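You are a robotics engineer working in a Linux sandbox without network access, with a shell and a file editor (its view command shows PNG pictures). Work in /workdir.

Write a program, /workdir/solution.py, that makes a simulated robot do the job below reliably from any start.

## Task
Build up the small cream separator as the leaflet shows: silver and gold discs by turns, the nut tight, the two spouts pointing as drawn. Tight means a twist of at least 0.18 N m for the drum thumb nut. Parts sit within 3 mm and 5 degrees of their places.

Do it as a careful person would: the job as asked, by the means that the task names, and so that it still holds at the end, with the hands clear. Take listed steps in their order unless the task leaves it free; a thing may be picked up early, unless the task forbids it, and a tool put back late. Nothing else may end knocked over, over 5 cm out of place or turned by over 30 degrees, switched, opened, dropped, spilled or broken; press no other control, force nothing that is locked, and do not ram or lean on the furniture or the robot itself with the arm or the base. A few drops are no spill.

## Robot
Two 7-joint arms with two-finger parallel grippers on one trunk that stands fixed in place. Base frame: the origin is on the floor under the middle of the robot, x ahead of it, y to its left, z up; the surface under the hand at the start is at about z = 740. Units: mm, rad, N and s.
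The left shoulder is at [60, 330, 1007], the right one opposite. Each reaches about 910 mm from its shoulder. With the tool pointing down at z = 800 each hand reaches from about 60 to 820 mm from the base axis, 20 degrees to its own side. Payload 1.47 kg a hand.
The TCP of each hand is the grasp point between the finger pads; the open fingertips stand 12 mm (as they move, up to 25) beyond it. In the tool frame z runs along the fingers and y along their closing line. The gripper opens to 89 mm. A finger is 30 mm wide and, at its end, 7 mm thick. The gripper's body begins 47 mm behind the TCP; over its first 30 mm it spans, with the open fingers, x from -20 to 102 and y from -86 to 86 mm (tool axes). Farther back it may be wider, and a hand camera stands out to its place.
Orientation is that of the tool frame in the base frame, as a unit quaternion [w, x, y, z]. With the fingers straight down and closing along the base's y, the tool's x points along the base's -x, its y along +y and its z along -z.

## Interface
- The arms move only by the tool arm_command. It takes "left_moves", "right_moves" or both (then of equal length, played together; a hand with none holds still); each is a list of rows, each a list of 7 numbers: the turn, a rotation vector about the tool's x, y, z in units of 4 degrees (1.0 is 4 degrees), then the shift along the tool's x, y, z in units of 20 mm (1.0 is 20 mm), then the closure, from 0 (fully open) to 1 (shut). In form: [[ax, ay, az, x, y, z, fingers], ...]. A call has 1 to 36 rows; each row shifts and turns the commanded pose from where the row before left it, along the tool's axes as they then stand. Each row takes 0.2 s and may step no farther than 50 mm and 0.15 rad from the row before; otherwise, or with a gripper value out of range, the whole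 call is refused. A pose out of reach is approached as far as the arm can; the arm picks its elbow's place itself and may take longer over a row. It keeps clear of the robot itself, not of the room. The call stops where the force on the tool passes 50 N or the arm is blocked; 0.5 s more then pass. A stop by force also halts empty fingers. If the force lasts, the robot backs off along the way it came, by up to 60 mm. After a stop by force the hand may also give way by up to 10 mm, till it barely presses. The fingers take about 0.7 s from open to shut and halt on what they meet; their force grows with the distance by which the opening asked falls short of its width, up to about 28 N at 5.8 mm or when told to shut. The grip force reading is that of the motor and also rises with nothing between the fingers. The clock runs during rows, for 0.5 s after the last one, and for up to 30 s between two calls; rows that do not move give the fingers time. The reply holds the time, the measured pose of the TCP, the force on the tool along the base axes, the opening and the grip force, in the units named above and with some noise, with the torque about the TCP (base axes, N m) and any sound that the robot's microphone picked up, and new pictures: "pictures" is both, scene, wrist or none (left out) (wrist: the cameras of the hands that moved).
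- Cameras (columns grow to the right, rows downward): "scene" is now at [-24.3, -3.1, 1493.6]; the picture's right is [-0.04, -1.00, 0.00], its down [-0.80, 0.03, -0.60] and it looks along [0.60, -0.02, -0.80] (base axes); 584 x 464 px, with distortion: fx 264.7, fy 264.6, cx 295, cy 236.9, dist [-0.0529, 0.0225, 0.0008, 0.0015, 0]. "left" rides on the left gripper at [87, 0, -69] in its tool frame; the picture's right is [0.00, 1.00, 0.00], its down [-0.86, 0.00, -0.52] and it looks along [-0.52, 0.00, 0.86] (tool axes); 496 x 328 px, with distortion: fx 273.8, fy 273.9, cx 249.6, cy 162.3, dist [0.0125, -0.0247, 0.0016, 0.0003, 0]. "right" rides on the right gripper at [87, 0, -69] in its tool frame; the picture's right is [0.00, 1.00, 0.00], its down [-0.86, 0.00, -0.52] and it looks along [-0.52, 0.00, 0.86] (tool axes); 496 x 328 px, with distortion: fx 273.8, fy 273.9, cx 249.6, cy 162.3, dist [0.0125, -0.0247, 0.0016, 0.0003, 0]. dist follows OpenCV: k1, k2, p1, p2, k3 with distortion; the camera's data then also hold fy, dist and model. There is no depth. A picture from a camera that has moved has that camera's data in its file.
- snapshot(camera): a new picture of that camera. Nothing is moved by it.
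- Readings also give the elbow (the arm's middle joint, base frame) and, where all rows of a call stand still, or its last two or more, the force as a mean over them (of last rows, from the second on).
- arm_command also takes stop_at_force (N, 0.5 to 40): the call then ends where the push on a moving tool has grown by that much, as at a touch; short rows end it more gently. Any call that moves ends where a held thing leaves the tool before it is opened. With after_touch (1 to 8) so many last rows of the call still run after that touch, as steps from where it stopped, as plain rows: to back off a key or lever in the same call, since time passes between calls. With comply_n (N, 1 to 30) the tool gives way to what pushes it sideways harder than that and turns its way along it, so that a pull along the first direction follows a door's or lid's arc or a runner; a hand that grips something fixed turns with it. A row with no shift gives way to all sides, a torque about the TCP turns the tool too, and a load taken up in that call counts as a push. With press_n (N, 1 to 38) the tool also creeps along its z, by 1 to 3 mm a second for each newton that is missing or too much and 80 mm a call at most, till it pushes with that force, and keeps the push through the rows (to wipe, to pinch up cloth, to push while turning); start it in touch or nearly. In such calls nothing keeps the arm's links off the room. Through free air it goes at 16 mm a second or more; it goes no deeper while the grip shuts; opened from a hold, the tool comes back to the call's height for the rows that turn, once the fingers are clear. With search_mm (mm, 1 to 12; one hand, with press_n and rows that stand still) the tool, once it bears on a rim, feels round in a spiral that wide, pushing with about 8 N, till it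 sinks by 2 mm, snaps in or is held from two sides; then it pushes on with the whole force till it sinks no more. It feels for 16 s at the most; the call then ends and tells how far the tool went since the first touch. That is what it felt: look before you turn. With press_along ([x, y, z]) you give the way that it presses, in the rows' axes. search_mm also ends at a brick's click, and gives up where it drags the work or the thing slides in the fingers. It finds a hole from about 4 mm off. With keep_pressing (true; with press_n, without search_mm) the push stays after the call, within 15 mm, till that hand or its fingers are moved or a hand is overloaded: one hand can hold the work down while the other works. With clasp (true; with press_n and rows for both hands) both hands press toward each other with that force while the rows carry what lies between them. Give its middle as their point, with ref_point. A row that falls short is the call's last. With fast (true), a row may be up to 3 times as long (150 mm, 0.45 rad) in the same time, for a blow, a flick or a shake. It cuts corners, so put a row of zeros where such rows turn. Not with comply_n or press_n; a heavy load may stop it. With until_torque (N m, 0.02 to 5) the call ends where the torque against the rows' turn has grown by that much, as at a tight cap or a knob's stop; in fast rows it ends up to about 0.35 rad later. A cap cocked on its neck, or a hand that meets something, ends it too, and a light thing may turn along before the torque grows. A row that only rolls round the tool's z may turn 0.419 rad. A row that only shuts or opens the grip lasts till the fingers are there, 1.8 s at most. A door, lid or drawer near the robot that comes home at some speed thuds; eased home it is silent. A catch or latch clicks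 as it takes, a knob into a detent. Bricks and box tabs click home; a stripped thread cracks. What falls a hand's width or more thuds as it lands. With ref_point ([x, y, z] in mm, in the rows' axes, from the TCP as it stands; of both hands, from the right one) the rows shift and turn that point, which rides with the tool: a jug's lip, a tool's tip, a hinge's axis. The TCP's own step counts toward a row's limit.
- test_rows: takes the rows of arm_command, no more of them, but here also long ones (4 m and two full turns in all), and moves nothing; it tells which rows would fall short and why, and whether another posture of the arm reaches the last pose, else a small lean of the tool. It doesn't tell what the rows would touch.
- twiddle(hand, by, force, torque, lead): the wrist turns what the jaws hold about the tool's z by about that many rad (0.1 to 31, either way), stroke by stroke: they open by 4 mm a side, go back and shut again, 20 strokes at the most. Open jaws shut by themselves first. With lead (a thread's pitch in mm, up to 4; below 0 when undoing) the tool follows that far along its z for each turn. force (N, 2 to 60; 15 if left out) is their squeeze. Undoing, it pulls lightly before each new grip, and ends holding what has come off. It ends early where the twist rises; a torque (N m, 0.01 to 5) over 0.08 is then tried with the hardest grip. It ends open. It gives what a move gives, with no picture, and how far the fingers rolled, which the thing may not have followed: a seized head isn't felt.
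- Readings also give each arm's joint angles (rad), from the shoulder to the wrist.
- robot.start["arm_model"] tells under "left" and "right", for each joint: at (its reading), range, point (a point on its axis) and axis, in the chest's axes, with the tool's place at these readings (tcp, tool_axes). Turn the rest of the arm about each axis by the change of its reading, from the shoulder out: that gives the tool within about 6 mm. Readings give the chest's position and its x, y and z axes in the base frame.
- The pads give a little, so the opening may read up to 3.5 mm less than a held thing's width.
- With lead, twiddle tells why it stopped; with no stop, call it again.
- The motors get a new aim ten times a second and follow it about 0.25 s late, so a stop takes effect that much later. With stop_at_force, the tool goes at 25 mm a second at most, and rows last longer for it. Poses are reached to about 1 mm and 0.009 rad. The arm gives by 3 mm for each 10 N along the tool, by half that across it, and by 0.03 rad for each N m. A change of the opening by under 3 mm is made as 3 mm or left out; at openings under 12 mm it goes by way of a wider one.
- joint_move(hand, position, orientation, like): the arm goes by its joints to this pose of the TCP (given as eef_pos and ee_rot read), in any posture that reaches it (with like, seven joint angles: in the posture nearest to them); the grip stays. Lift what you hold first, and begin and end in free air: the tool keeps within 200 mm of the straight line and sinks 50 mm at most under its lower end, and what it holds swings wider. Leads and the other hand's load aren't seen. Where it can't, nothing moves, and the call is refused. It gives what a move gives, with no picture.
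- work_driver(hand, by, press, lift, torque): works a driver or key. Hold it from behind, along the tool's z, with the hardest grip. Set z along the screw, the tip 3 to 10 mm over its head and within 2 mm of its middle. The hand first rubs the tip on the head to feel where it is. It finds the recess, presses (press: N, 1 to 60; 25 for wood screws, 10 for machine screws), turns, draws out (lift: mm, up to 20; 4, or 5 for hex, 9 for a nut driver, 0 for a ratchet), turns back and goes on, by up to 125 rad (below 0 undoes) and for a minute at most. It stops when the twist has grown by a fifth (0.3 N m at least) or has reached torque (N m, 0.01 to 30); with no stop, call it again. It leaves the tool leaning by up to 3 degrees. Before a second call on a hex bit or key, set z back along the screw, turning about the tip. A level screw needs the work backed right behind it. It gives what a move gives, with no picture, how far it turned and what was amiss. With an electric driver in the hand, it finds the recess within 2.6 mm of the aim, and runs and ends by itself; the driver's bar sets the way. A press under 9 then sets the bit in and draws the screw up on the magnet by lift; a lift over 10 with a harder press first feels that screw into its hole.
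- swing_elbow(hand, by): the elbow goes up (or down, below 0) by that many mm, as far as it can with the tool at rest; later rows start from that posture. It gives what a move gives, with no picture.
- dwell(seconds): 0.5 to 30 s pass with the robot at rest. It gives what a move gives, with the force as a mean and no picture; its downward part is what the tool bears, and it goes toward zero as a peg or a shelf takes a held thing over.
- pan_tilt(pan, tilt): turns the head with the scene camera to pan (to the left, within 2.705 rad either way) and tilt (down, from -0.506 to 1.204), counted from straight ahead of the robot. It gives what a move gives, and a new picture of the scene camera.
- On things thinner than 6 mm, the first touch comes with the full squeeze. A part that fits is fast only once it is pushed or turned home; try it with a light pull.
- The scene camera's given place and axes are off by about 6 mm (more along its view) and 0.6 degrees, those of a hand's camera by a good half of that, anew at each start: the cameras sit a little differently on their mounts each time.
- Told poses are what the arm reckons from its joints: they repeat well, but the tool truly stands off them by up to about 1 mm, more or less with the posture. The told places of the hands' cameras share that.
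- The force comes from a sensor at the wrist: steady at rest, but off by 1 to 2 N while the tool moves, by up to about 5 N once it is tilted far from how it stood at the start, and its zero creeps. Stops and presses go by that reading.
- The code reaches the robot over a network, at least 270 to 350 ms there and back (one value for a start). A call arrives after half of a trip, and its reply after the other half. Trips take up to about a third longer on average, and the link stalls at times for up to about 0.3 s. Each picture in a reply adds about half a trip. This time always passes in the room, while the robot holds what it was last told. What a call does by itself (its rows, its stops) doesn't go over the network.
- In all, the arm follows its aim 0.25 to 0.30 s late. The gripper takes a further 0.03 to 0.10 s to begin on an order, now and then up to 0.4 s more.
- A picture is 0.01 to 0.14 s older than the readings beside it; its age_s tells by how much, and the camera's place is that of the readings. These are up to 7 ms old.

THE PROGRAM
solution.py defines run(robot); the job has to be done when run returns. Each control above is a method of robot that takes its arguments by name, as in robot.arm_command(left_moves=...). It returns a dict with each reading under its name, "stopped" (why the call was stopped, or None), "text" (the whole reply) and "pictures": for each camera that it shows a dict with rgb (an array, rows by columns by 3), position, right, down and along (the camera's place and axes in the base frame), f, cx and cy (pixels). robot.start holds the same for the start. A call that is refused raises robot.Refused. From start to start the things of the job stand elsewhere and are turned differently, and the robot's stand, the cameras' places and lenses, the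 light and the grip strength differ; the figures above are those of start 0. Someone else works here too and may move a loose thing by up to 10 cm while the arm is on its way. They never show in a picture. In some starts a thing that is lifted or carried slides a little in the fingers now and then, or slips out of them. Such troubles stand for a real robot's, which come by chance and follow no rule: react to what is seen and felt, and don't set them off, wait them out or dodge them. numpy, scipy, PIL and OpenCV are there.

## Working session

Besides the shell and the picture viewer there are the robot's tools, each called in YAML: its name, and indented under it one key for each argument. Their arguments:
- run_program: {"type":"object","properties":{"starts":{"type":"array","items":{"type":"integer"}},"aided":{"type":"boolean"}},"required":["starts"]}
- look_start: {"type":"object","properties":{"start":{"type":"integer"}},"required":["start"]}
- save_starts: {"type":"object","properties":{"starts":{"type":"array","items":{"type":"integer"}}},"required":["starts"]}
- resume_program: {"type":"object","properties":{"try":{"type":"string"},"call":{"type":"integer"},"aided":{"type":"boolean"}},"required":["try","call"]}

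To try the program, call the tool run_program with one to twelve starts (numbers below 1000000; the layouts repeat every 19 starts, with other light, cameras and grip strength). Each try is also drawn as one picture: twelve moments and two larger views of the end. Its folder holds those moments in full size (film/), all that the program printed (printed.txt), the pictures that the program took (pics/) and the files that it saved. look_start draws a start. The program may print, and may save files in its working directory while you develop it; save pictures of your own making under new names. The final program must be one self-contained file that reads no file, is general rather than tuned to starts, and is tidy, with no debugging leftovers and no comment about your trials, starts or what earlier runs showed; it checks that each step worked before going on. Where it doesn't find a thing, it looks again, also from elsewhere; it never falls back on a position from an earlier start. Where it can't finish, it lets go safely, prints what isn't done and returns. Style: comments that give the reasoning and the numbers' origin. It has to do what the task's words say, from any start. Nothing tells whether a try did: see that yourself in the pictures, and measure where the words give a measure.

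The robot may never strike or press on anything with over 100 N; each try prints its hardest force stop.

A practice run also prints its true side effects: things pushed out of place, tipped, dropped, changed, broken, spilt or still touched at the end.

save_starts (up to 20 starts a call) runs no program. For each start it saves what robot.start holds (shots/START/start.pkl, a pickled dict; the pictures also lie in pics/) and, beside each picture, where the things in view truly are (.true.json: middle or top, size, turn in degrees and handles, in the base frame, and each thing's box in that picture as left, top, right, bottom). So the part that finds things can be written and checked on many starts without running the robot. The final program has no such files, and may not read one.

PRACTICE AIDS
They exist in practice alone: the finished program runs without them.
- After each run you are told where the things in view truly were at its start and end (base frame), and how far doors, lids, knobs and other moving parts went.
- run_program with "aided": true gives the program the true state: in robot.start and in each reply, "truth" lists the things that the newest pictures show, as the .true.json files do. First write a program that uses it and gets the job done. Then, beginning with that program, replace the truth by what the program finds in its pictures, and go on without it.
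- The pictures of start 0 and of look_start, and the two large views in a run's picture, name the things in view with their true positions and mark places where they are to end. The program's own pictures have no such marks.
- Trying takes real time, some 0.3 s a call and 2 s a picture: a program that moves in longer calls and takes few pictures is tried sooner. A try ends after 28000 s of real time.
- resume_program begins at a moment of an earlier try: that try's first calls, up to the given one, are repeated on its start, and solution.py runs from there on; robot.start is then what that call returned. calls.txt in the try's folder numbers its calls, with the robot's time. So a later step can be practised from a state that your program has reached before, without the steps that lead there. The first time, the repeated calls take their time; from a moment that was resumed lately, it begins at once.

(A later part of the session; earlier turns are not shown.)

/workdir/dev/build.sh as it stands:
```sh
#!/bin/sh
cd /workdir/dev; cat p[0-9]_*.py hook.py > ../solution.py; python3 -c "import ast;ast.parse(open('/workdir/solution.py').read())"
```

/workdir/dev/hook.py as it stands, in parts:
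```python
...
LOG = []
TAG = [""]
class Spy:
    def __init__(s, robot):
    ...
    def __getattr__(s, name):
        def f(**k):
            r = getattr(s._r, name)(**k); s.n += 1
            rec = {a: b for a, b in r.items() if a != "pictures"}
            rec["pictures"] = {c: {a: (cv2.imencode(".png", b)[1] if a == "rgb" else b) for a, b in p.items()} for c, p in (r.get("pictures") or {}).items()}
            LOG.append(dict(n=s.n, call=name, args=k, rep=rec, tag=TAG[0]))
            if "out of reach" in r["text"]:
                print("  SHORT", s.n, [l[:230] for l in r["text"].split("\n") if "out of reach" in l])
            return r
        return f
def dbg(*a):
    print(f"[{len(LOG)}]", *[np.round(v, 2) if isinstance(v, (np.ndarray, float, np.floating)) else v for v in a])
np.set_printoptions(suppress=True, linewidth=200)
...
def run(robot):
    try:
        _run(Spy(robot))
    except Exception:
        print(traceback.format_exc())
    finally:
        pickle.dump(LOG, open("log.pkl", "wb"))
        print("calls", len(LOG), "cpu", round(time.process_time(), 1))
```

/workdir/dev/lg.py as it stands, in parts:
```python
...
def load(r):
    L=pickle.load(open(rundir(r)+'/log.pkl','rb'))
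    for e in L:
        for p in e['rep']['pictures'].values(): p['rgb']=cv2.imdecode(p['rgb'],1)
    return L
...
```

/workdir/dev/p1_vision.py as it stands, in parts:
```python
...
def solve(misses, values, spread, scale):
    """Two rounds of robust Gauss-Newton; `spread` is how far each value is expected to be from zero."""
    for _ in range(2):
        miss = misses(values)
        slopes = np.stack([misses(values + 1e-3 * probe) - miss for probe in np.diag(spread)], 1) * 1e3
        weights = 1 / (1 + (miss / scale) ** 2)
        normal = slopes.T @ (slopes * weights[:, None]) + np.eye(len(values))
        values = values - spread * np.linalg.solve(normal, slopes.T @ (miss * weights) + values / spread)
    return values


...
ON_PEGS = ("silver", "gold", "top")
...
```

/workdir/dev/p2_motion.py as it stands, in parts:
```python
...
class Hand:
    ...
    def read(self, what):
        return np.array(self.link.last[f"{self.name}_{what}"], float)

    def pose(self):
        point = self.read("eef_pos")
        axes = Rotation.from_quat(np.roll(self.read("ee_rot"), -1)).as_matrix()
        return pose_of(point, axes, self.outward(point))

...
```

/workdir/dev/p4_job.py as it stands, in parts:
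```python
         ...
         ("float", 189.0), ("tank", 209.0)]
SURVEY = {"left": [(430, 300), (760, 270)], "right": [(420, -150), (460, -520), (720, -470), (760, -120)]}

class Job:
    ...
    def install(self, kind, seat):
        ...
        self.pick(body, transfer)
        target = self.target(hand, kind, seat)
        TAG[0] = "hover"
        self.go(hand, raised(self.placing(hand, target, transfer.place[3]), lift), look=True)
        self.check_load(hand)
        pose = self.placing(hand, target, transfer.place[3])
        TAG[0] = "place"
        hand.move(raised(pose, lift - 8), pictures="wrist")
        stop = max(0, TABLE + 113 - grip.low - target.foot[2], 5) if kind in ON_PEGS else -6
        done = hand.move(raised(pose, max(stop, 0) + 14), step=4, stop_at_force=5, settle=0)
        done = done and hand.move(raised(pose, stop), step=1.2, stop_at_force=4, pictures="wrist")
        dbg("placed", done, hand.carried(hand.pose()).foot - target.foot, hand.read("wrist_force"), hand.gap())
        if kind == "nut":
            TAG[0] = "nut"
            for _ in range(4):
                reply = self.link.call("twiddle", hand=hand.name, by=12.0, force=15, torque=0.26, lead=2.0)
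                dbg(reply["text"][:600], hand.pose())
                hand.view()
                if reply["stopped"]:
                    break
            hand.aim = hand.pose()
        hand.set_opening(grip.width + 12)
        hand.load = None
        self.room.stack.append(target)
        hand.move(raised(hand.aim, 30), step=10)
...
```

```bash
cd /workdir; head -c 12500 runs/008_start0/printed.txt
```

```text
[3] scene [548.94  -0.65 740.18] 0.91 (array([ 750., -217.,  740.]), np.float64(0.0))
[10] cal right 6 [-1.6   1.62 -7.82] [-0.05  0.   -0.06] [549.73   0.47 739.43] 0.93
[22] cal left 6 [ 1.67 -3.6  -2.4 ] [-0.13 -0.1  -0.06] [549.96  -0.04 739.76] 0.93
[24] crank 0.0
[24] stock tank[798 233 739]0.84 milk[ 407 -186  740]0.97 cream[ 622 -115  740]1.00 chamber[ 493 -397  740]0.98 hood[409 -40 740]1.00 base[410 113 740]0.92 top[514 395 762]0.98 silver[484 313 762]1.00 silver[402 342 762]1.00 silver[372 260 762]0.99 gold[455 230 762]0.99 gold[431 425 762]0.93 float[ 638 -351  740]1.00 nut[525 149 740]1.00 missing []
[25] marks 0.92 74.0 0.22
[25] ===== base left [409.78 113.04 808.9  -41.78   0.     0.  ] [549.96  -0.04 903.97 -25.78   0.     0.  ] -71.73
[26] look base [-0.29 -0.84 -0.56] 0.78 0.93 free [-0.42  0.34 -1.4 ]
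[28] down [-0.18 -0.14 -0.76] 0.76 free [-0.23  0.22 -0.52]
[29] gap 13.9 28.3 [0.2 0.3 0.2]
[30] held [-0.72 -0.17 -1.39] tip [0.12 0.24] 0.84 13.9 [ 0.   0.  -0.8]
[31] held [ 0.11 -0.03 -0.1 ] tip [-0.2   0.07] 0.85 13.9 [ 0.   0.1 -0.7]
[34] placed False [-0.5   0.29 -1.46] [-0.3 -0.1  0.6] 13.9
[37] check base [-0.96  0.64 -3.04] z 91.72 tip 0.1 0.93 ref [-0.31 -0.09 -0.52] False
[37] ===== silver right [485.43 309.13 781.59 106.57  32.     0.  ] [548.87  -3.84 860.41  73.97  32.     0.  ] -34.68
[39] look silver [-0.61  1.27 -0.24] 0.98 0.93 free [ 0.1  -0.19 -0.95]
[41] down [ 0.32  0.36 -0.63] 0.96 free [ 0.05 -0.12 -0.41]
[42] gap 55.7 28.5 [-0.1 -0.7  0.1]
[43] held [-0.77 -0.45 -1.72] tip [-0.24  0.26] 0.81 55.7 [-0.3 -0.7 -0.2]
[44] held [-0.65  0.25  0.94] tip [ 1.08 -0.69] 0.91 55.7 [ 0.2 -0.5 -0.4]
[47] placed True [ 0.33  0.22 20.05] [ 0.  -0.3 -0.2] 55.7
[50] check silver [0.6  0.73 5.14] z 105.57 tip 0.19 0.76 ref [ 0.17 -0.02 -0.25] False
[50] ===== gold right [456.5  226.59 781.57 114.82  32.     0.  ] [548.87  -3.84 864.41  73.97  32.     0.  ] -45.44
[51] look gold [-0.56  1.18 -0.23] 1.0 1.0 free [ 0.1  -0.21 -1.01]
[53] down [ 0.07  0.25 -0.58] 0.98 free [ 0.07 -0.14 -0.41]
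[54] gap 53.9 27.5 [-0.2 -0.6  0.4]
[55] held [ 0.39 -0.14 -0.89] tip [-0.86  0.16] 0.99 53.9 [ 0.  -0.6  0.2]
[56] held [-0.19  0.27 -0.11] tip [ 0.03 -0.2 ] 0.89 53.9 [-0.1 -0.4 -0.2]
[59] placed True [ 1.48  1.   15.93] [-0.2 -0.4  0. ] 53.9
[62] check gold [-0.37  0.57  3.93] z 108.36 tip 0.08 0.78 ref [-0.04  0.13 -0.36] False
[62] ===== silver left [401.58 342.42 777.03   2.12   0.     0.  ] [549.96  -0.04 863.81 -33.95   0.     0.  ] -34.77
[64] look silver [-1.    0.16 -0.31] 0.99 0.99 free [-0.26  0.   -0.45]
[66] down [-0.27  0.33 -0.76] 0.99 free [-0.19 -0.01 -0.2 ]
[67] gap 55.1 27.8 [0.1 0.2 0.3]
[68] held [-0.59 -0.7  -0.85] tip [0.07 0.98] 1.0 55.1 [-0.1  0.2  0. ]
[69] held [ 0.74 -0.48 -0.01] tip [0.24 0.36] 0.98 55.1 [-0.1  0.2  0.2]
[72] placed True [ 0.78 -0.17 10.96] [-0.1  0.1  0.4] 55.1
[75] check silver [ 0.77 -0.3   6.43] z 115.19 tip 0.37 0.76 ref [-0.39 -0.   -0.58] False
[75] ===== gold left [430.48 426.39 781.16 -65.6   24.     0.  ] [549.32   1.26 872.   -63.95  24.     0.  ] -49.44
[76] look gold [-0.09  0.08 -0.15] 0.95 0.99 free [-0.09  0.23 -0.71]
[78] down [-0.16  0.15 -0.6 ] 0.97 free [-0.05  0.13 -0.3 ]
[79] gap 53.9 27.9 [-0.7  0.6  0. ]
[80] held [-0.5   0.33 -0.49] tip [0.47 0.09] 0.95 53.9 [-0.7  0.5 -0.3]
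[81] held [-0.06 -0.1   0.21] tip [-0.35  0.16] 0.94 53.9 [-0.7  0.6  0. ]
[84] placed False [ 0.13 -0.82  9.38] [-0.9  0.6  0.6] 53.9
[87] check gold [-1.26  0.25  4.25] z 117.01 tip 0.7 0.75 ref [-0.37 -0.25 -0.58] False
[87] ===== silver right [373.02 260.04 780.27  22.11  16.     0.  ] [550.85   0.55 875.09  33.97  16.     0.  ] -55.68
[89] look silver [ 0.09  1.2  -0.41] 0.98 1.0 free [-0.42 -0.17 -1.15]
[91] down [-0.34  0.25 -1.01] 0.98 free [-0.21 -0.09 -0.4 ]
[92] gap 54.5 27.9 [ 0.3 -0.4 -0.7]
[93] held [-0.69 -0.59 -1.07] tip [-0.17  0.62] 0.95 54.5 [ 0.1 -0.4 -0.8]
[94] held [0.18 0.11 0.18] tip [-0.18  0.52] 0.96 54.5 [ 0.3 -0.5 -0.7]
[97] placed False [0.88 0.25 9.62] [ 0.  -0.4  0.2] 54.5
[100] check silver [ 0.36 -0.33  7.43] z 123.85 tip 0.08 0.8 ref [ 0.01  0.05 -0.63] False
[100] ===== top left [513.64 395.41 804.06   8.23   0.     0.  ] [549.96  -0.04 903.04 -33.95   0.     0.  ] -72.66
[102] look top [-0.02  0.74 -0.39] 0.94 0.96 free [-0.91 -0.15 -1.8 ]
[104] down [-0.58 -0.19 -0.86] 0.98 free [-0.43 -0.07 -0.59]
[105] gap 22.3 28.1 [0.  0.2 0.3]
[106] held [-0.93 -1.31 -1.18] tip [-0.1   0.26] 0.93 22.3 [-0.1  0.3  0.3]
[107] held [ 0.91 -0.63  0.42] tip [0.13 0.18] 0.89 22.3 [-0.1  0.1  0.3]
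[110] placed False [ 0.12 -0.42  8.06] [-0.3  0.1  1.2] 22.3
[113] check top [ 0.91 -0.64  8.61] z 129.37 tip 0.11 0.78 ref [-0.2  -0.19 -0.45] False
[113] ===== hood left [408.78 -39.69 775.43 -46.65   0.     0.  ] [549.96  -0.04 877.19 -33.95   0.     0.  ] -73.25
[114] look hood [-0.15 -0.51 -0.27] 0.99 0.99 free [-0.17  0.14 -0.13]
[116] down [-0.38  0.17 -0.53] 0.99 free [ 0.07 -0.05 -0.19]
[117] gap 67.3 27.9 [-0.1  0.3  0.4]
[118] held [-0.4  -0.05 -0.88] tip [-0.3   0.02] 1.0 67.3 [-0.2  0.2 -0.5]
[119] held [-0.25  0.07  0.34] tip [-0.08  0.2 ] 1.0 67.3 [-0.3  0.3 -0.6]
[122] placed False [-0.1  -0.01  0.61] [-0.4  0.2  0.7] 67.3
[125] check hood [-0.42 -0.01  0.89] z 102.64 tip 0.26 0.89 ref [-0.53 -0.18 -0.36] False
[125] ===== nut left [524.73 149.45 766.69 -21.21   0.     0.  ] [549.96  -0.04 928.46 -33.95   0.     0.  ] -73.25
[126] look nut [-0.34 -0.8  -0.07] 1.0 1.0 free [-0.43  0.2  -0.93]
[128] down [ 0.08 -0.03 -0.29] 1.0 free [-0.74  0.35 -0.82]
[129] gap 26.4 27.8 [-0.1  0.3  0.3]
[130] held [-2.82  0.54 -2.92] tip [ 1.16 -0.64] 0.96 26.4 [-0.3  0.3 -0.1]
[131] held [ 0.21 -0.13  0.03] tip [ 0.17 -0.22] 0.99 26.4 [-0.1  0.1 -0.1]
[134] placed False [ 0.2  -0.09  8.58] [-0.5  0.3  0.4] 26.4
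[135] time_s: 488.2
left_eef_pos: [549.5, 2.5, 935.3]
left_ee_rot: [0.005, 0.018, 1.0, -0.013]
left_wrist_force: [0.0, 0.2, 0.3]
left_mean force: [-0.07, -0.1, 0.12]
left_torque: [-0.02, 0.0, 0.01]
left_finger_gap: 40.3
left_finger_force: 0.0
left_joint angles: [-0.213, 0.674, 1.075, 1.569, -0.604, 1.244, -2.225]
left_elbow: [268.2, 328.1, 1220.0]
right_eef_pos: [342.3, -561.7, 1071.5]
right_ee_rot: [0.002, 0.94, -0.341, -0.003]
right_wrist_force: [0.5, -0.4, -0.7]
right_mean force: [0.42, -0.48, -0.56]
right_torque: [0.07, 0.07, 0.01]
right_finger_gap: 68.4
right_finger_force: 0.0
right_joint angle [ 549.5     2.5   935.3  -182.05   -0.6     1.48]
[137] time_s: 536.8
left_eef_pos: [549.2, 3.6, 933.6]
left_ee_rot: [0.002, -0.261, 0.965, -0.016]
left_wrist_force: [0.0, 0.3, 0.1]
left_mean force: [-0.05, 0.16, 0.06]
left_torque: [-0.03, -0.01, 0.0]
left_finger_gap: 39.1
left_finger_force: 0.1
left_joint angles: [0.023, 0.496, 0.696, 1.604, -0.325, 1.136, -1.824]
left_elbow: [234.0, 292.0, 1246.0]
right_eef_pos: [342.3, -561.7, 1071.5]
right_ee_rot: [0.002, 0.94, -0.341, -0.003]
right_wrist_force: [-0.1, -0.7, -0.5]
right_mean force: [-0.04, -0.62, -0.48]
right_torque: [0.12, -0.01, 0.01]
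right_finger_gap: 68.4
right_finger_force: 0.1
right_joint [ 549.2     3.6   933.6  -149.74    0.26    1.83]
[139] time_s: 573.8
left_eef_pos: [548.9, 2.7, 932.6]
left_ee_rot: [-0.004, -0.667, 0.745, -0.021]
left_wrist_force: [-0.2, 0.1, 0.1]
left_mean force: [-0.14, 0.18, 0.06]
left_torque: [-0.01, -0.03, 0.0]
left_finger_gap: 39.7
left_finger_force: 0.1
left_joint angles: [0.19, 0.435, 0.476, 1.627, -0.201, 1.093, -0.967]
left_elbow: [217.9, 275.0, 1253.1]
right_eef_pos: [342.4, -561.7, 1071.6]
right_ee_rot: [0.002, 0.94, -0.341, -0.003]
right_wrist_force: [-0.1, -0.3, -0.7]
right_mean force: [-0.13, -0.32, -0.77]
right_torque: [0.04, -0.03, 0.0]
right_finger_gap: 68.4
right_finger_force: 0.0
right_joint [548.9    2.7  932.6  -96.35   1.95   1.49]
[143] check nut [-1.62  1.11 -1.94] z 159.82 tip 0.44 0.95 ref [-0.04  0.05 -0.24] False
[143] ===== milk right [ 378.08 -140.04  787.45   32.57    0.      0.  ] [ 602.37  -14.27  893.02 -105.18    0.      0.  ] -59.78
[145] look milk [-1.38  0.38 -0.42] 0.92 1.0 free [-0.04 -0.16 -0.21]
[147] down [-0.1   0.36 -0.81] 0.96 free [-0.07 -0.28 -0.25]
[148] gap 5.5 27.0 [-0.3 -0.4 -0.6]
[149] held [ 0.06  0.81 -1.58] tip [ 0.43 -0.24] 0.97 5.5 [-0.2 -0.5 -1.1]
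[150] held [-0.1   1.25 -0.15] tip [-0.46 -0.03] 0.96 5.5 [-0.3 -0.2 -1.1]
[153] placed False [-0.44  0.06 -2.7 ] [-0.2 -0.5 -0.3] 5.5
[156] check milk [-0.57  0.6  -1.94] z 103.49 tip 0.73 0.86 ref [-0.64  0.78 -1.51] (np.float64(137.25), np.float64(0.8571428571428572))
[156] ===== cream right [ 632.24 -168.42  787.08   10.94    0.      0.  ] [596.72 -27.65 925.02  59.44   0.     0.  ] -69.74
[157] look cream [-0.34 -0.44 -0.45] 0.97 1.0 free [-0.16  0.2  -0.28]
[159] down [ 0.19  0.15 -0.31] 0.92 free [-0.32  0.32 -0.41]
[160] gap 5.2 26.8 [ 0.  -0.5 -0.4]
[161] held [ 1.34  0.21 -1.21] tip [ 0.01 -0.06] 0.95 5.2 [-0.2 -0.3 -1.4]
[162] held [ 0.41  0.17 -0.12] tip [-0.27  0.17] 0.96 5.2 [-0.3 -0.4 -1.2]
[165] placed True [-0.01  0.37 -4.72] [-0.5 -0.9  2.4] 5.2
[168] check cream [-0.22  0.03 -4.51] z 132.92 tip 0.21 1.0 ref [0.65 0.41 0.43] (np.float64(-137.0), np.float64(0.35714285714285715))
[168] ===== chamber right [ 492.3  -342.89  793.76    1.22    0.      0.  ] [519.62  44.99 963.52  33.97   0.     0.  ] -72.19
[169] look chamber [-1.65 -0.11 -0.58] 1.0 0.92 free [-0.05 -0.07 -0.13]
[171] down [ 0.08  0.35 -0.74] 0.81 free [-0.17 -0.21 -0.23]
[172] gap 4.9 26.3 [-0.4 -0.9  0. ]
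[173] held [-1.22 -0.53 -4.17] tip [0.41 1.11] 0.62 4.9 [-0.2 -0.9 -1.3]
[174] held [0.28 0.93 1.56] tip [0.45 0.08] 0.66 4.9 [-0.2 -0.7 -1.3]
[177] placed True [ 0.09  0.34 -6.49] [-0.2 -0.9 -1.4] 4.9
[180] check chamber [ 0.38  2.02 -6.45] z 162.97 tip 0.03 0.99 ref [-0.   -0.1  -0.59] False
[180] ===== float right [ 638.27 -351.1   776.66   27.93    0.      0.  ] [549.96  -0.04 965.47  33.97   0.     0.  ] -70.8
[181] look float [ 1.95  0.38 -0.22] 0.67 1.0 free [-0.42 -0.66 -1.96]
[183] down [ 0.77 -0.12 -0.29] 0.57 free [-0.74 -0.55 -1.35]
[184] gap 13.6 28.0 [-0.3 -0.9 -0.4]
[185] held [-0.79  0.08 -2.18] tip [-1.05 -0.9 ] 0.72 13.6 [-0.3 -0.8 -0.9]
[186] held [-0.14  0.05  0.04] tip [ 0.26 -0.14] 0.82 13.6 [-0.3 -0.8 -0.9]
[189] placed True [-0.31 -0.03 -6.11] [-0.2 -1.  -0.8] 13.6
[192] check float [-1.31 -0.65 -9.78] z 178.65 tip 0.21 0.97 ref [-0.51  0.77 -1.2 ] False
[192] ===== tank left [799.16 233.08 850.23  -7.45  16.     0.  ] [ 551.26   -0.92 1060.18  -33.95   16.      0.  ] -60.35
[194] look tank [-0.27  0.44  0.05] 0.87 1.0 free [-0.47 -0.01 -0.11]
[196] down [ 0.24 -0.01 -0.1 ] 0.72 free [-0.88  0.06  0.07]
[197] gap 23.5 27.9 [ 0.4  0.3 -0.3]
[198] held [-1.33 -0.2  -1.87] tip [0.73 0.23] 0.61 23.5 [-0.1 -0.3 -2.4]
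[199] held [0.42 0.39 0.13] tip [ 0.17 -0.81] 0.52 23.5 [ 0.   0.1 -2.3]
[202] placed True [-0.42 -0.63 -3.63] [0.4 0.2 1.3] 23.5
[205] check tank [-1.31 -0.18 -6.22] z 202.54 tip 0.43 0.67 ref [ 0.22  0.31 -0.63] False
calls 207 cpu 58.6
```

View /workdir/runs/008_start0/film.png

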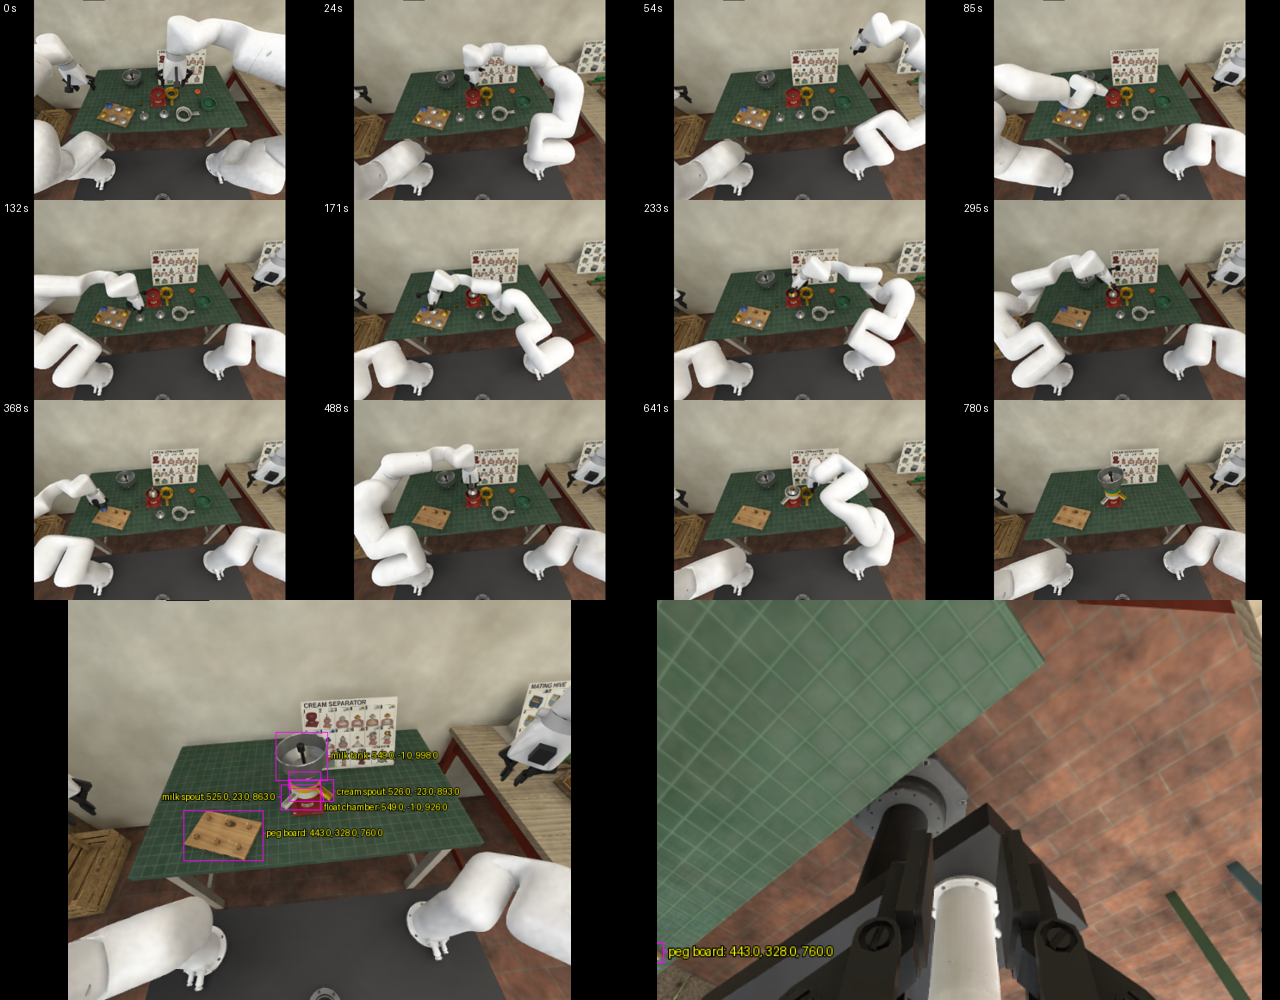

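```bash
cd /workdir/dev; python3 - <<'EOF'
from lg import *
L=load(8)
keys=None
for e in L:
    if e['call']=='twiddle' or e['n'] in (34,122,134,153):
        t=[l for l in e['rep']['text'].split('\n') if not l.startswith(('left_','right_','chest','head'))]
        print(e['n'],e['rep']['stopped'],t)
print(list(L[134]['rep'].keys()))
EOF
python3 lg.py 8 check 1.5 5 110,20,390,300
```

```text
34 stopped in row 16 (left hand): the force on the tool changed by as much as was asked; the commanded pose now lies on the row's line, as far along as the tool got ['time_s: 151.3', "left joints allow a turn about the tool's z of: [3.84, -2.618]", "stopped in row 16 (left hand): the force on the tool changed by as much as was asked; the commanded pose now lies on the row's line, as far along as the tool got"]
122 stopped in row 14 (left hand): the force on the tool changed by as much as was asked; the commanded pose now lies on the row's line, as far along as the tool got ['time_s: 419.5', "left joints allow a turn about the tool's z of: [3.665, -2.793]", "stopped in row 14 (left hand): the force on the tool changed by as much as was asked; the commanded pose now lies on the row's line, as far along as the tool got"]
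134 stopped in row 8 (left hand): the force on the tool changed by as much as was asked; the commanded pose now lies on the row's line, as far along as the tool got ['time_s: 447.9', "left joints allow a turn about the tool's z of: [3.665, -2.793]", "stopped in row 8 (left hand): the force on the tool changed by as much as was asked; the commanded pose now lies on the row's line, as far along as the tool got"]
135 None ['time_s: 488.2', 'fingers rolled: 12.008', 'strokes: 5']
137 None ['time_s: 536.8', 'fingers rolled: 12.008', 'strokes: 5']
139 the twist at the wrist rose to the torque asked for ['time_s: 573.8', 'fingers rolled: 6.213', 'strokes: 4', 'stopped: the twist at the wrist rose to the torque asked for']
153 stopped in row 18 (right hand): the force on the tool changed by as much as was asked; the commanded pose now lies on the row's line, as far along as the tool got ['time_s: 619.7', "right joints allow a turn about the tool's z of: [1.222, -5.236]", "stopped in row 18 (right hand): the force on the tool changed by as much as was asked; the commanded pose now lies on the row's line, as far along as the tool got"]
['stopped', 'text', 'time_s', 'left_eef_pos', 'left_ee_rot', 'left_wrist_force', 'left_mean force', 'left_torque', 'left_finger_gap', 'left_finger_force', 'left_joint angles', 'left_elbow', 'right_eef_pos', 'right_ee_rot', 'right_wrist_force', 'right_mean force', 'right_torque', 'right_finger_gap', 'right_finger_force', 'right_joint angles', 'right_elbow', 'chest position', 'chest axes', 'head pan, tilt', 'fingers rolled', 'strokes', 'pictures']
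```

View /workdir/tmp/a.png

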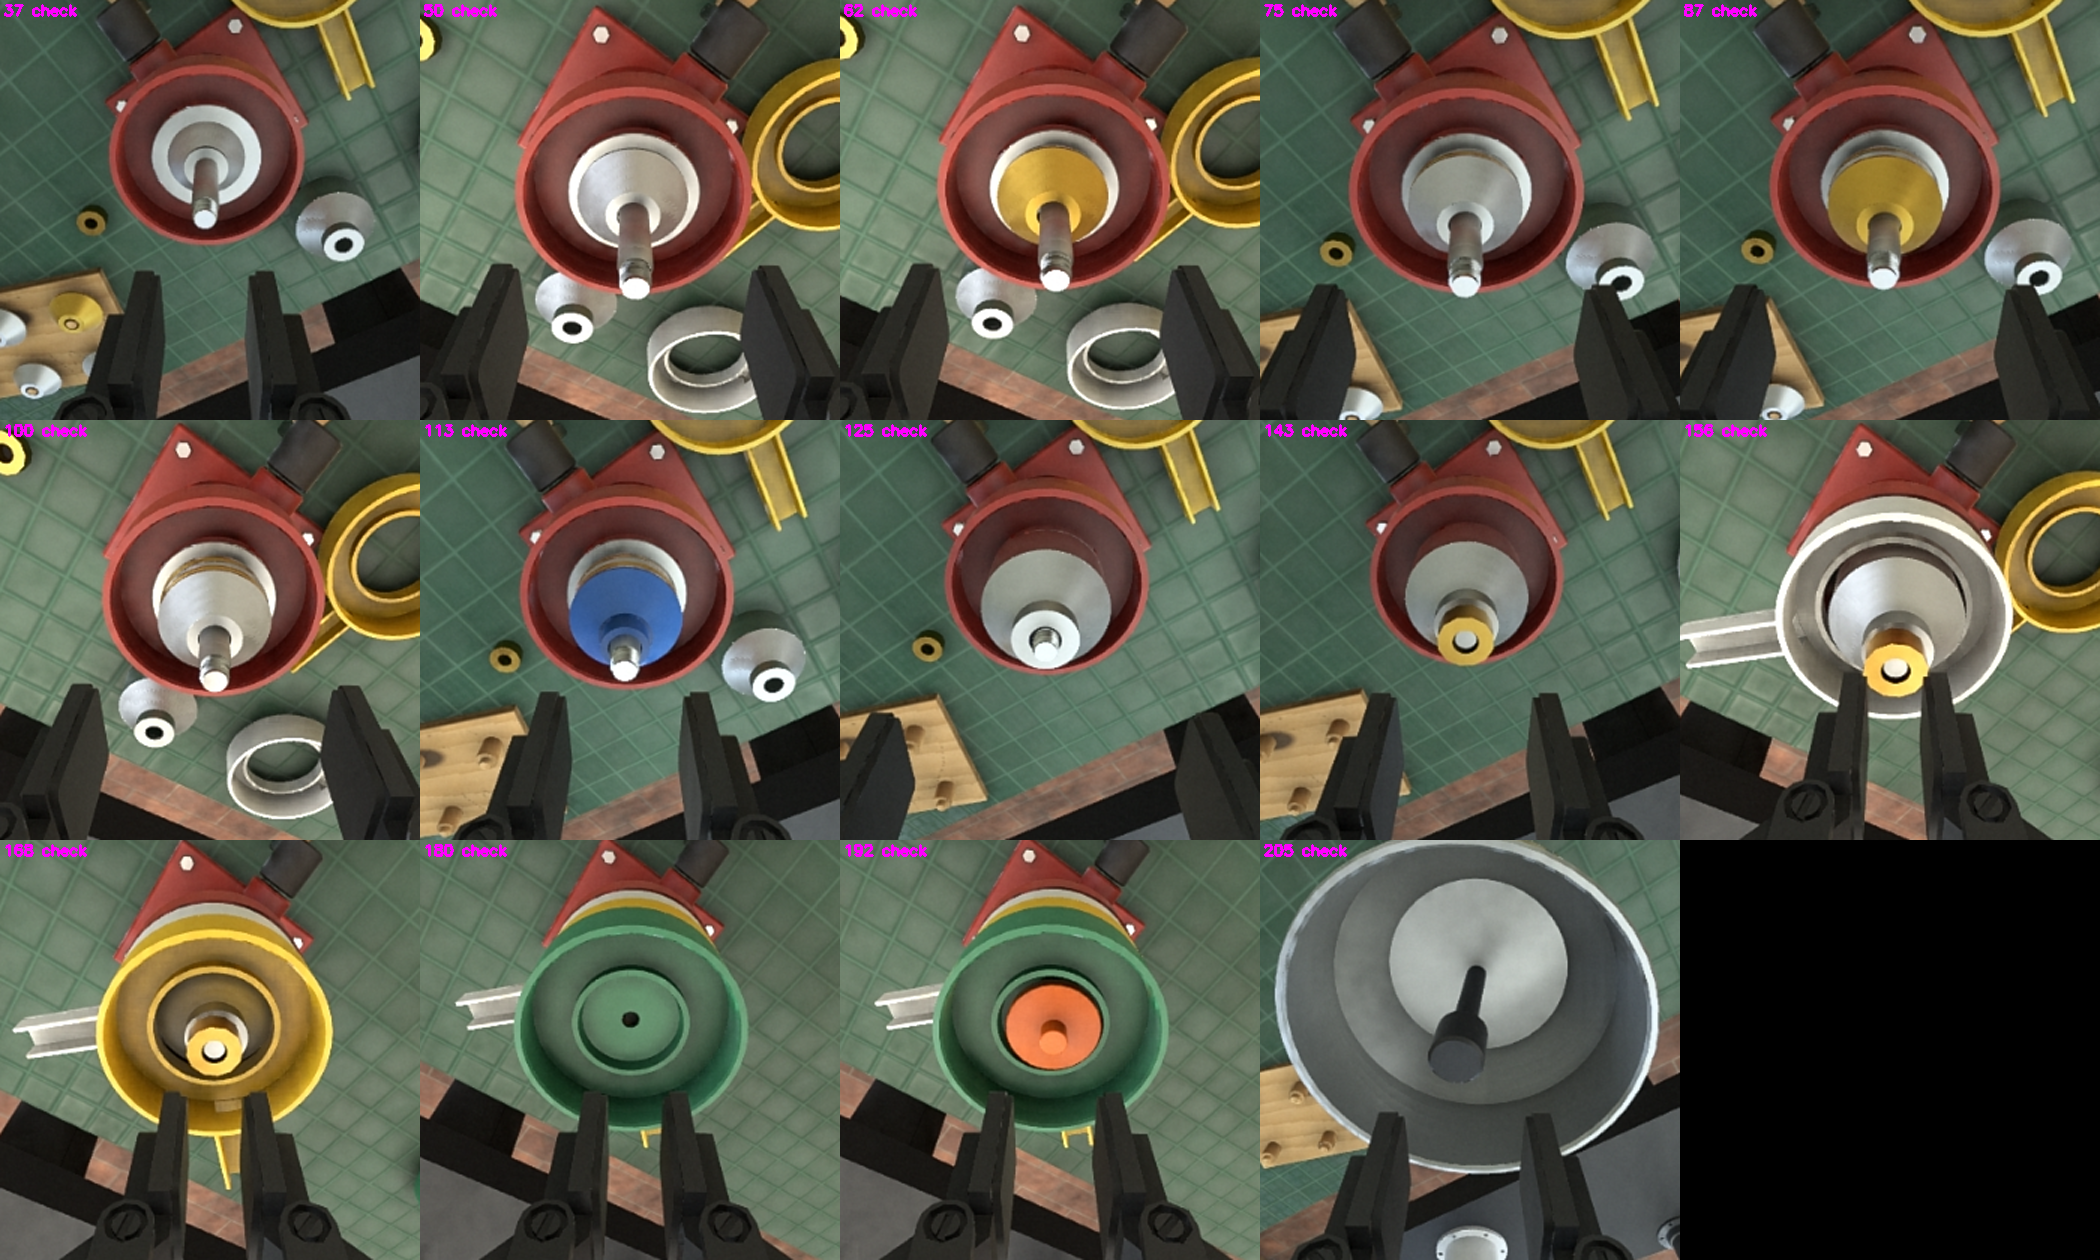

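```bash
cd /workdir/dev; python3 - <<'EOF'
s=open('hook.py').read()
s=s.replace('''    print(f"[{len(LOG)}]", *[np.round(v, 2) if isinstance(v, (np.ndarray, float, np.floating)) else v for v in a])''','''    print(f"[{len(LOG)}]", *[np.round(v, 2) if isinstance(v, (np.ndarray, float, np.floating)) else v for v in a], file=DBG, flush=True)''')
s=s.replace('TAG = [""]','TAG = [""]\nDBG = open("dbg.txt", "w")')
s=s.replace('''                print("  SHORT", s.n, [l[:230] for l in r["text"].split("\\n") if "out of reach" in l])''','''                dbg("  SHORT", [l[:230] for l in r["text"].split("\\n") if "out of reach" in l])
            odd = [l for l in r["text"].split("\\n") if not l.startswith(("left", "right", "chest", "head pan", "time_s", "fingers rolled", "strokes", "picture")) and "as much as was asked" not in l]
            if odd: dbg("  TEXT", name, [l[:200] for l in odd])''')
s=s.replace('print(traceback.format_exc())','dbg(traceback.format_exc()); print(traceback.format_exc()[-200:])')
open('hook.py','w').write(s)
s=open('p4_job.py').read()
a=s.index("STEPS = ");b=s.index("SURVEY =")
s=s[:a]+'''STEPS = [("base", 93.0), ("silver", 106.0), ("gold", 110.5), ("silver", 115.0), ("gold", 119.5), ("silver", 124.0),
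         ("top", 129.0), ("hood", 102.0), ("nut", 162.0), ("milk", 104.0), ("cream", 134.0), ("chamber", 164.0),
         ("float", 180.0), ("tank", 204.0)]
'''+s[b:]
s=s.replace("by=12.0","by=31.0").replace("range(4):\n                reply","range(2):\n                reply").replace('dbg(reply["text"][:600], hand.pose())','dbg(reply["stopped"], reply["fingers rolled"], hand.pose())')
s=s.replace("if kind in ON_PEGS else -6","if kind in ON_PEGS else -4")
open('p4_job.py','w').write(s)
EOF
./build.sh
```

```text
(no output)
```

run_program:
  starts: [1,2,3,6,7,9]
  aided: true

```text
start 1: the program ran to its end; ended at 82 s after 19 calls; force stops 0; side effects: none; picture: runs/009_start1/film.png
truly, at the start (base frame, mm): drum base middle [636.0, -55.0, 779.0], turned 158.0 degrees; cone disc middle [413.0, 195.0, 771.0], turned -96.0 degrees; cone disc middle [335.0, 292.0, 771.0], turned -96.0 degrees; cone disc middle [316.0, 117.0, 771.0], turned -96.0 degrees; cone disc middle [403.0, 107.0, 771.0], turned -96.0 degrees; cone disc middle [325.0, 204.0, 771.0], turned -96.0 degrees; top disc middle [422.0, 282.0, 775.0], turned -96.0 degrees; drum hood middle [362.0, -87.0, 770.0], turned -31.0 degrees; milk spout middle [354.0, -312.0, 759.0], turned 140.0 degrees; cream spout middle [572.0, -277.0, 759.0], turned 118.0 degrees; float chamber middle [372.0, -524.0, 762.0], turned -131.0 degrees; float middle [615.0, -474.0, 752.0], turned -20.0 degrees; milk tank middle [659.0, 218.0, 794.0], turned -96.0 degrees; drum thumb nut middle [537.0, 39.0, 746.0], turned -44.0 degrees; separator stand crank middle [602.0, -100.0, 781.0], turned to 0.0 degrees (shut 0.0, open 360.0); peg board middle [369.0, 199.0, 760.0], turned -96.0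 degrees
truly, at the end (base frame, mm): drum base middle [636.0, -55.0, 779.0], turned 158.0 degrees; cone disc middle [413.0, 195.0, 771.0], turned -96.0 degrees; cone disc middle [335.0, 292.0, 771.0], turned -96.0 degrees; cone disc middle [316.0, 117.0, 771.0], turned -96.0 degrees; cone disc middle [403.0, 107.0, 771.0], turned -96.0 degrees; cone disc middle [325.0, 204.0, 771.0], turned -96.0 degrees; top disc middle [422.0, 282.0, 775.0], turned -96.0 degrees; drum hood middle [362.0, -87.0, 770.0], turned -31.0 degrees; milk spout middle [354.0, -312.0, 759.0], turned 140.0 degrees; cream spout middle [572.0, -277.0, 759.0], turned 118.0 degrees; float chamber middle [372.0, -524.0, 762.0], turned -131.0 degrees; float middle [615.0, -474.0, 752.0], turned -20.0 degrees; milk tank middle [659.0, 218.0, 794.0], turned -96.0 degrees; drum thumb nut middle [537.0, 39.0, 746.0], turned -44.0 degrees; separator stand crank middle [602.0, -100.0, 781.0], turned to 0.0 degrees (shut 0.0, open 360.0); peg board middle [369.0, 199.0, 760.0], turned -96.0 degrees
truly, parts that move: separator stand crank turns from 0 (shut) to 360 (open) degrees: 0 at the start, 0 to 0 on the way, 0 at the end
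d, goal, look)
    ~~~~~~~~~~~^^^^^^^^^^^^^^^^^^
  File "solution.py", line 994, in travel
    raise Trouble(f"no free way for the {hand.name} hand")
<run_path>.Trouble: no free way for the left hand

calls 19 cpu 5.2

start 2: the program ran to its end; ended at 31 s after 8 calls; force stops 0; side effects: none; picture: runs/009_start2/film.png
truly, at the start (base frame, mm): drum base middle [429.0, -51.0, 779.0], turned -92.0 degrees; cone disc middle [526.0, 154.0, 771.0], turned -90.0 degrees; cone disc middle [438.0, 241.0, 771.0], turned -90.0 degrees; cone disc middle [438.0, 65.0, 771.0], turned -90.0 degrees; cone disc middle [526.0, 66.0, 771.0], turned -90.0 degrees; cone disc middle [438.0, 153.0, 771.0], turned -90.0 degrees; top disc middle [526.0, 242.0, 775.0], turned -90.0 degrees; drum hood middle [724.0, -17.0, 770.0], turned 121.0 degrees; milk spout middle [447.0, -206.0, 759.0], turned 80.0 degrees; cream spout middle [711.0, -259.0, 759.0], turned -93.0 degrees; float chamber middle [489.0, -602.0, 762.0], turned 23.0 degrees; float middle [671.0, -399.0, 752.0], turned -160.0 degrees; milk tank middle [806.0, 225.0, 794.0], turned -150.0 degrees; drum thumb nut middle [641.0, 65.0, 746.0], turned 158.0 degrees; separator stand crank middle [702.0, -150.0, 781.0], turned to 0.0 degrees (shut 0.0, open 360.0); peg board middle [482.0, 153.0, 760.0], turned -90.0 degrees
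truly, at the end (base frame, mm): drum base middle [429.0, -51.0, 779.0], turned -92.0 degrees; cone disc middle [526.0, 154.0, 771.0], turned -90.0 degrees; cone disc middle [438.0, 241.0, 771.0], turned -90.0 degrees; cone disc middle [438.0, 65.0, 771.0], turned -90.0 degrees; cone disc middle [526.0, 66.0, 771.0], turned -90.0 degrees; cone disc middle [438.0, 153.0, 771.0], turned -90.0 degrees; top disc middle [526.0, 242.0, 775.0], turned -90.0 degrees; drum hood middle [724.0, -17.0, 770.0], turned 121.0 degrees; milk spout middle [447.0, -206.0, 759.0], turned 80.0 degrees; cream spout middle [711.0, -259.0, 759.0], turned -93.0 degrees; float chamber middle [489.0, -602.0, 762.0], turned 23.0 degrees; float middle [671.0, -399.0, 752.0], turned -160.0 degrees; milk tank middle [806.0, 225.0, 794.0], turned -150.0 degrees; drum thumb nut middle [641.0, 65.0, 746.0], turned 158.0 degrees; separator stand crank middle [702.0, -150.0, 781.0], turned to 0.0 degrees (shut 0.0, open 360.0); peg board middle [482.0, 153.0, 760.0], turned -90.0 degrees
truly, parts that move: separator stand crank turns from 0 (shut) to 360 (open) degrees: 0 at the start, 0 to 0 on the way, 0 at the end
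, goal, look)
    ~~~~~~~~~~~^^^^^^^^^^^^^^^^^^
  File "solution.py", line 994, in travel
    raise Trouble(f"no free way for the {hand.name} hand")
<run_path>.Trouble: no free way for the right hand

calls 8 cpu 2.2

start 3: the program ran to its end; ended at 27 s after 7 calls; force stops 0; side effects: none; picture: runs/009_start3/film.png
truly, at the start (base frame, mm): drum base middle [524.0, -147.0, 779.0], turned -25.0 degrees; cone disc middle [581.0, 196.0, 771.0], turned -87.0 degrees; cone disc middle [488.0, 279.0, 771.0], turned -87.0 degrees; cone disc middle [497.0, 103.0, 771.0], turned -87.0 degrees; cone disc middle [585.0, 108.0, 771.0], turned -87.0 degrees; cone disc middle [493.0, 191.0, 771.0], turned -87.0 degrees; top disc middle [576.0, 283.0, 775.0], turned -87.0 degrees; drum hood middle [486.0, -253.0, 770.0], turned 71.0 degrees; milk spout middle [511.0, -396.0, 759.0], turned -180.0 degrees; cream spout middle [730.0, -329.0, 759.0], turned -160.0 degrees; float chamber middle [489.0, -544.0, 762.0], turned 171.0 degrees; float middle [784.0, -461.0, 752.0], turned -84.0 degrees; milk tank middle [908.0, 171.0, 794.0], turned 68.0 degrees; drum thumb nut middle [546.0, -26.0, 746.0], turned -127.0 degrees; peg board middle [537.0, 193.0, 760.0], turned -87.0 degrees
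truly, at the end (base frame, mm): drum base middle [524.0, -147.0, 779.0], turned -25.0 degrees; cone disc middle [581.0, 196.0, 771.0], turned -87.0 degrees; cone disc middle [488.0, 279.0, 771.0], turned -87.0 degrees; cone disc middle [497.0, 103.0, 771.0], turned -87.0 degrees; cone disc middle [585.0, 108.0, 771.0], turned -87.0 degrees; cone disc middle [493.0, 191.0, 771.0], turned -87.0 degrees; top disc middle [576.0, 283.0, 775.0], turned -87.0 degrees; drum hood middle [486.0, -253.0, 770.0], turned 71.0 degrees; milk spout middle [511.0, -396.0, 759.0], turned -180.0 degrees; cream spout middle [730.0, -329.0, 759.0], turned -160.0 degrees; float chamber middle [489.0, -544.0, 762.0], turned 171.0 degrees; float middle [784.0, -461.0, 752.0], turned -84.0 degrees; milk tank middle [908.0, 171.0, 794.0], turned 68.0 degrees; drum thumb nut middle [546.0, -26.0, 746.0], turned -127.0 degrees; separator stand crank middle [752.0, -100.0, 781.0], turned to 0.0 degrees (shut 0.0, open 360.0); peg board middle [537.0, 193.0, 760.0], turned -87.0 degrees
truly, parts that move: separator stand crank turns from 0 (shut) to 360 (open) degrees: 0 at the start, 0 to 0 on the way, 0 at the end
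, goal, look)
    ~~~~~~~~~~~^^^^^^^^^^^^^^^^^^
  File "solution.py", line 994, in travel
    raise Trouble(f"no free way for the {hand.name} hand")
<run_path>.Trouble: no free way for the right hand

calls 7 cpu 2.8

start 6: the program ran to its end; ended at 31 s after 8 calls; force stops 0; side effects: none; picture: runs/009_start6/film.png
truly, at the start (base frame, mm): drum base middle [415.0, -104.0, 779.0], turned 53.0 degrees; cone disc middle [478.0, 151.0, 771.0], turned -88.0 degrees; cone disc middle [387.0, 236.0, 771.0], turned -88.0 degrees; cone disc middle [393.0, 60.0, 771.0], turned -88.0 degrees; cone disc middle [481.0, 63.0, 771.0], turned -88.0 degrees; cone disc middle [390.0, 148.0, 771.0], turned -88.0 degrees; top disc middle [475.0, 239.0, 775.0], turned -88.0 degrees; drum hood middle [662.0, -196.0, 770.0], turned 165.0 degrees; milk spout middle [406.0, -332.0, 759.0], turned 116.0 degrees; cream spout middle [624.0, -361.0, 759.0], turned 143.0 degrees; float chamber middle [535.0, -673.0, 762.0], turned 8.0 degrees; float middle [629.0, -553.0, 752.0], turned -118.0 degrees; milk tank middle [751.0, 137.0, 794.0], turned -84.0 degrees; drum thumb nut middle [542.0, -35.0, 746.0], turned 168.0 degrees; peg board middle [434.0, 149.0, 760.0], turned -88.0 degrees
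truly, at the end (base frame, mm): drum base middle [415.0, -104.0, 779.0], turned 53.0 degrees; cone disc middle [478.0, 151.0, 771.0], turned -88.0 degrees; cone disc middle [387.0, 236.0, 771.0], turned -88.0 degrees; cone disc middle [393.0, 60.0, 771.0], turned -88.0 degrees; cone disc middle [481.0, 63.0, 771.0], turned -88.0 degrees; cone disc middle [390.0, 148.0, 771.0], turned -88.0 degrees; top disc middle [475.0, 239.0, 775.0], turned -88.0 degrees; drum hood middle [662.0, -196.0, 770.0], turned 165.0 degrees; milk spout middle [406.0, -332.0, 759.0], turned 116.0 degrees; cream spout middle [624.0, -361.0, 759.0], turned 143.0 degrees; float chamber middle [535.0, -673.0, 762.0], turned 8.0 degrees; milk tank middle [751.0, 137.0, 794.0], turned -84.0 degrees; drum thumb nut middle [542.0, -35.0, 746.0], turned 168.0 degrees; separator stand crank middle [652.0, -150.0, 781.0], turned to 0.0 degrees (shut 0.0, open 360.0); peg board middle [434.0, 149.0, 760.0], turned -88.0 degrees
truly, parts that move: separator stand crank turns from 0 (shut) to 360 (open) degrees: 0 at the start, 0 to 0 on the way, 0 at the end
, goal, look)
    ~~~~~~~~~~~^^^^^^^^^^^^^^^^^^
  File "solution.py", line 994, in travel
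    raise Trouble(f"no free way for the {hand.name} hand")
<run_path>.Trouble: no free way for the right hand

calls 8 cpu 2.2

start 7: the program ran to its end; ended at 84 s after 20 calls; force stops 0; side effects: none; picture: runs/009_start7/film.png
truly, at the start (base frame, mm): drum base middle [455.0, 27.0, 779.0], turned -25.0 degrees; cone disc middle [596.0, 250.0, 771.0], turned -98.0 degrees; cone disc middle [521.0, 350.0, 771.0], turned -98.0 degrees; cone disc middle [497.0, 175.0, 771.0], turned -98.0 degrees; cone disc middle [584.0, 163.0, 771.0], turned -98.0 degrees; cone disc middle [509.0, 262.0, 771.0], turned -98.0 degrees; top disc middle [608.0, 338.0, 775.0], turned -98.0 degrees; drum hood middle [474.0, -125.0, 770.0], turned -48.0 degrees; milk spout middle [511.0, -291.0, 759.0], turned -104.0 degrees; cream spout middle [714.0, -236.0, 759.0], turned -94.0 degrees; float chamber middle [459.0, -501.0, 762.0], turned 144.0 degrees; float middle [619.0, -446.0, 752.0], turned -145.0 degrees; milk tank middle [778.0, -13.0, 794.0], turned 27.0 degrees; drum thumb nut middle [576.0, 1.0, 746.0], turned 107.0 degrees; peg board middle [553.0, 256.0, 760.0], turned -98.0 degrees; separator stand crank middle [702.0, -100.0, 781.0], turned to 0.0 degrees (shut 0.0, open 360.0)
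truly, at the end (base frame, mm): drum base middle [455.0, 27.0, 779.0], turned -25.0 degrees; cone disc middle [596.0, 250.0, 771.0], turned -98.0 degrees; cone disc middle [521.0, 350.0, 771.0], turned -98.0 degrees; cone disc middle [497.0, 175.0, 771.0], turned -98.0 degrees; cone disc middle [584.0, 163.0, 771.0], turned -98.0 degrees; cone disc middle [509.0, 262.0, 771.0], turned -98.0 degrees; top disc middle [608.0, 338.0, 775.0], turned -98.0 degrees; drum hood middle [474.0, -125.0, 770.0], turned -48.0 degrees; milk spout middle [511.0, -291.0, 759.0], turned -104.0 degrees; cream spout middle [714.0, -236.0, 759.0], turned -94.0 degrees; float chamber middle [459.0, -501.0, 762.0], turned 144.0 degrees; float middle [619.0, -446.0, 752.0], turned -145.0 degrees; milk tank middle [778.0, -13.0, 794.0], turned 27.0 degrees; drum thumb nut middle [576.0, 1.0, 746.0], turned 107.0 degrees; separator stand crank middle [702.0, -100.0, 781.0], turned to 0.0 degrees (shut 0.0, open 360.0); peg board middle [553.0, 256.0, 760.0], turned -98.0 degrees
truly, parts that move: separator stand crank turns from 0 (shut) to 360 (open) degrees: 0 at the start, 0 to 0 on the way, 0 at the end
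d, goal, look)
    ~~~~~~~~~~~^^^^^^^^^^^^^^^^^^
  File "solution.py", line 994, in travel
    raise Trouble(f"no free way for the {hand.name} hand")
<run_path>.Trouble: no free way for the left hand

calls 20 cpu 4.5

start 9: the program ran to its end; ended at 31 s after 8 calls; force stops 0; side effects: none; picture: runs/009_start9/film.png
truly, at the start (base frame, mm): drum base middle [485.0, 8.0, 779.0], turned -147.0 degrees; cone disc middle [572.0, 209.0, 771.0], turned -85.0 degrees; cone disc middle [477.0, 289.0, 771.0], turned -85.0 degrees; cone disc middle [492.0, 114.0, 771.0], turned -85.0 degrees; cone disc middle [580.0, 121.0, 771.0], turned -85.0 degrees; cone disc middle [485.0, 201.0, 771.0], turned -85.0 degrees; top disc middle [565.0, 296.0, 775.0], turned -85.0 degrees; drum hood middle [512.0, -120.0, 770.0], turned 153.0 degrees; milk spout middle [531.0, -309.0, 759.0], turned 165.0 degrees; cream spout middle [753.0, -320.0, 759.0], turned 131.0 degrees; float chamber middle [611.0, -558.0, 762.0], turned 67.0 degrees; float middle [758.0, -508.0, 752.0], turned -11.0 degrees; milk tank middle [730.0, 226.0, 794.0], turned 89.0 degrees; drum thumb nut middle [565.0, -9.0, 746.0], turned 171.0 degrees; peg board middle [529.0, 205.0, 760.0], turned -85.0 degrees
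truly, at the end (base frame, mm): drum base middle [485.0, 8.0, 779.0], turned -147.0 degrees; cone disc middle [572.0, 209.0, 771.0], turned -85.0 degrees; cone disc middle [477.0, 289.0, 771.0], turned -85.0 degrees; cone disc middle [492.0, 114.0, 771.0], turned -85.0 degrees; cone disc middle [580.0, 121.0, 771.0], turned -85.0 degrees; cone disc middle [485.0, 201.0, 771.0], turned -85.0 degrees; top disc middle [565.0, 296.0, 775.0], turned -85.0 degrees; drum hood middle [512.0, -120.0, 770.0], turned 153.0 degrees; milk spout middle [531.0, -309.0, 759.0], turned 165.0 degrees; cream spout middle [753.0, -320.0, 759.0], turned 131.0 degrees; float chamber middle [611.0, -558.0, 762.0], turned 67.0 degrees; float middle [758.0, -508.0, 752.0], turned -11.0 degrees; milk tank middle [730.0, 226.0, 794.0], turned 89.0 degrees; drum thumb nut middle [565.0, -9.0, 746.0], turned 171.0 degrees; separator stand crank middle [752.0, -100.0, 781.0], turned to 0.0 degrees (shut 0.0, open 360.0); peg board middle [529.0, 205.0, 760.0], turned -85.0 degrees
truly, parts that move: separator stand crank turns from 0 (shut) to 360 (open) degrees: 0 at the start, 0 to 0 on the way, 0 at the end
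, goal, look)
    ~~~~~~~~~~~^^^^^^^^^^^^^^^^^^
  File "solution.py", line 994, in travel
    raise Trouble(f"no free way for the {hand.name} hand")
<run_path>.Trouble: no free way for the right hand

calls 8 cpu 2.1
```

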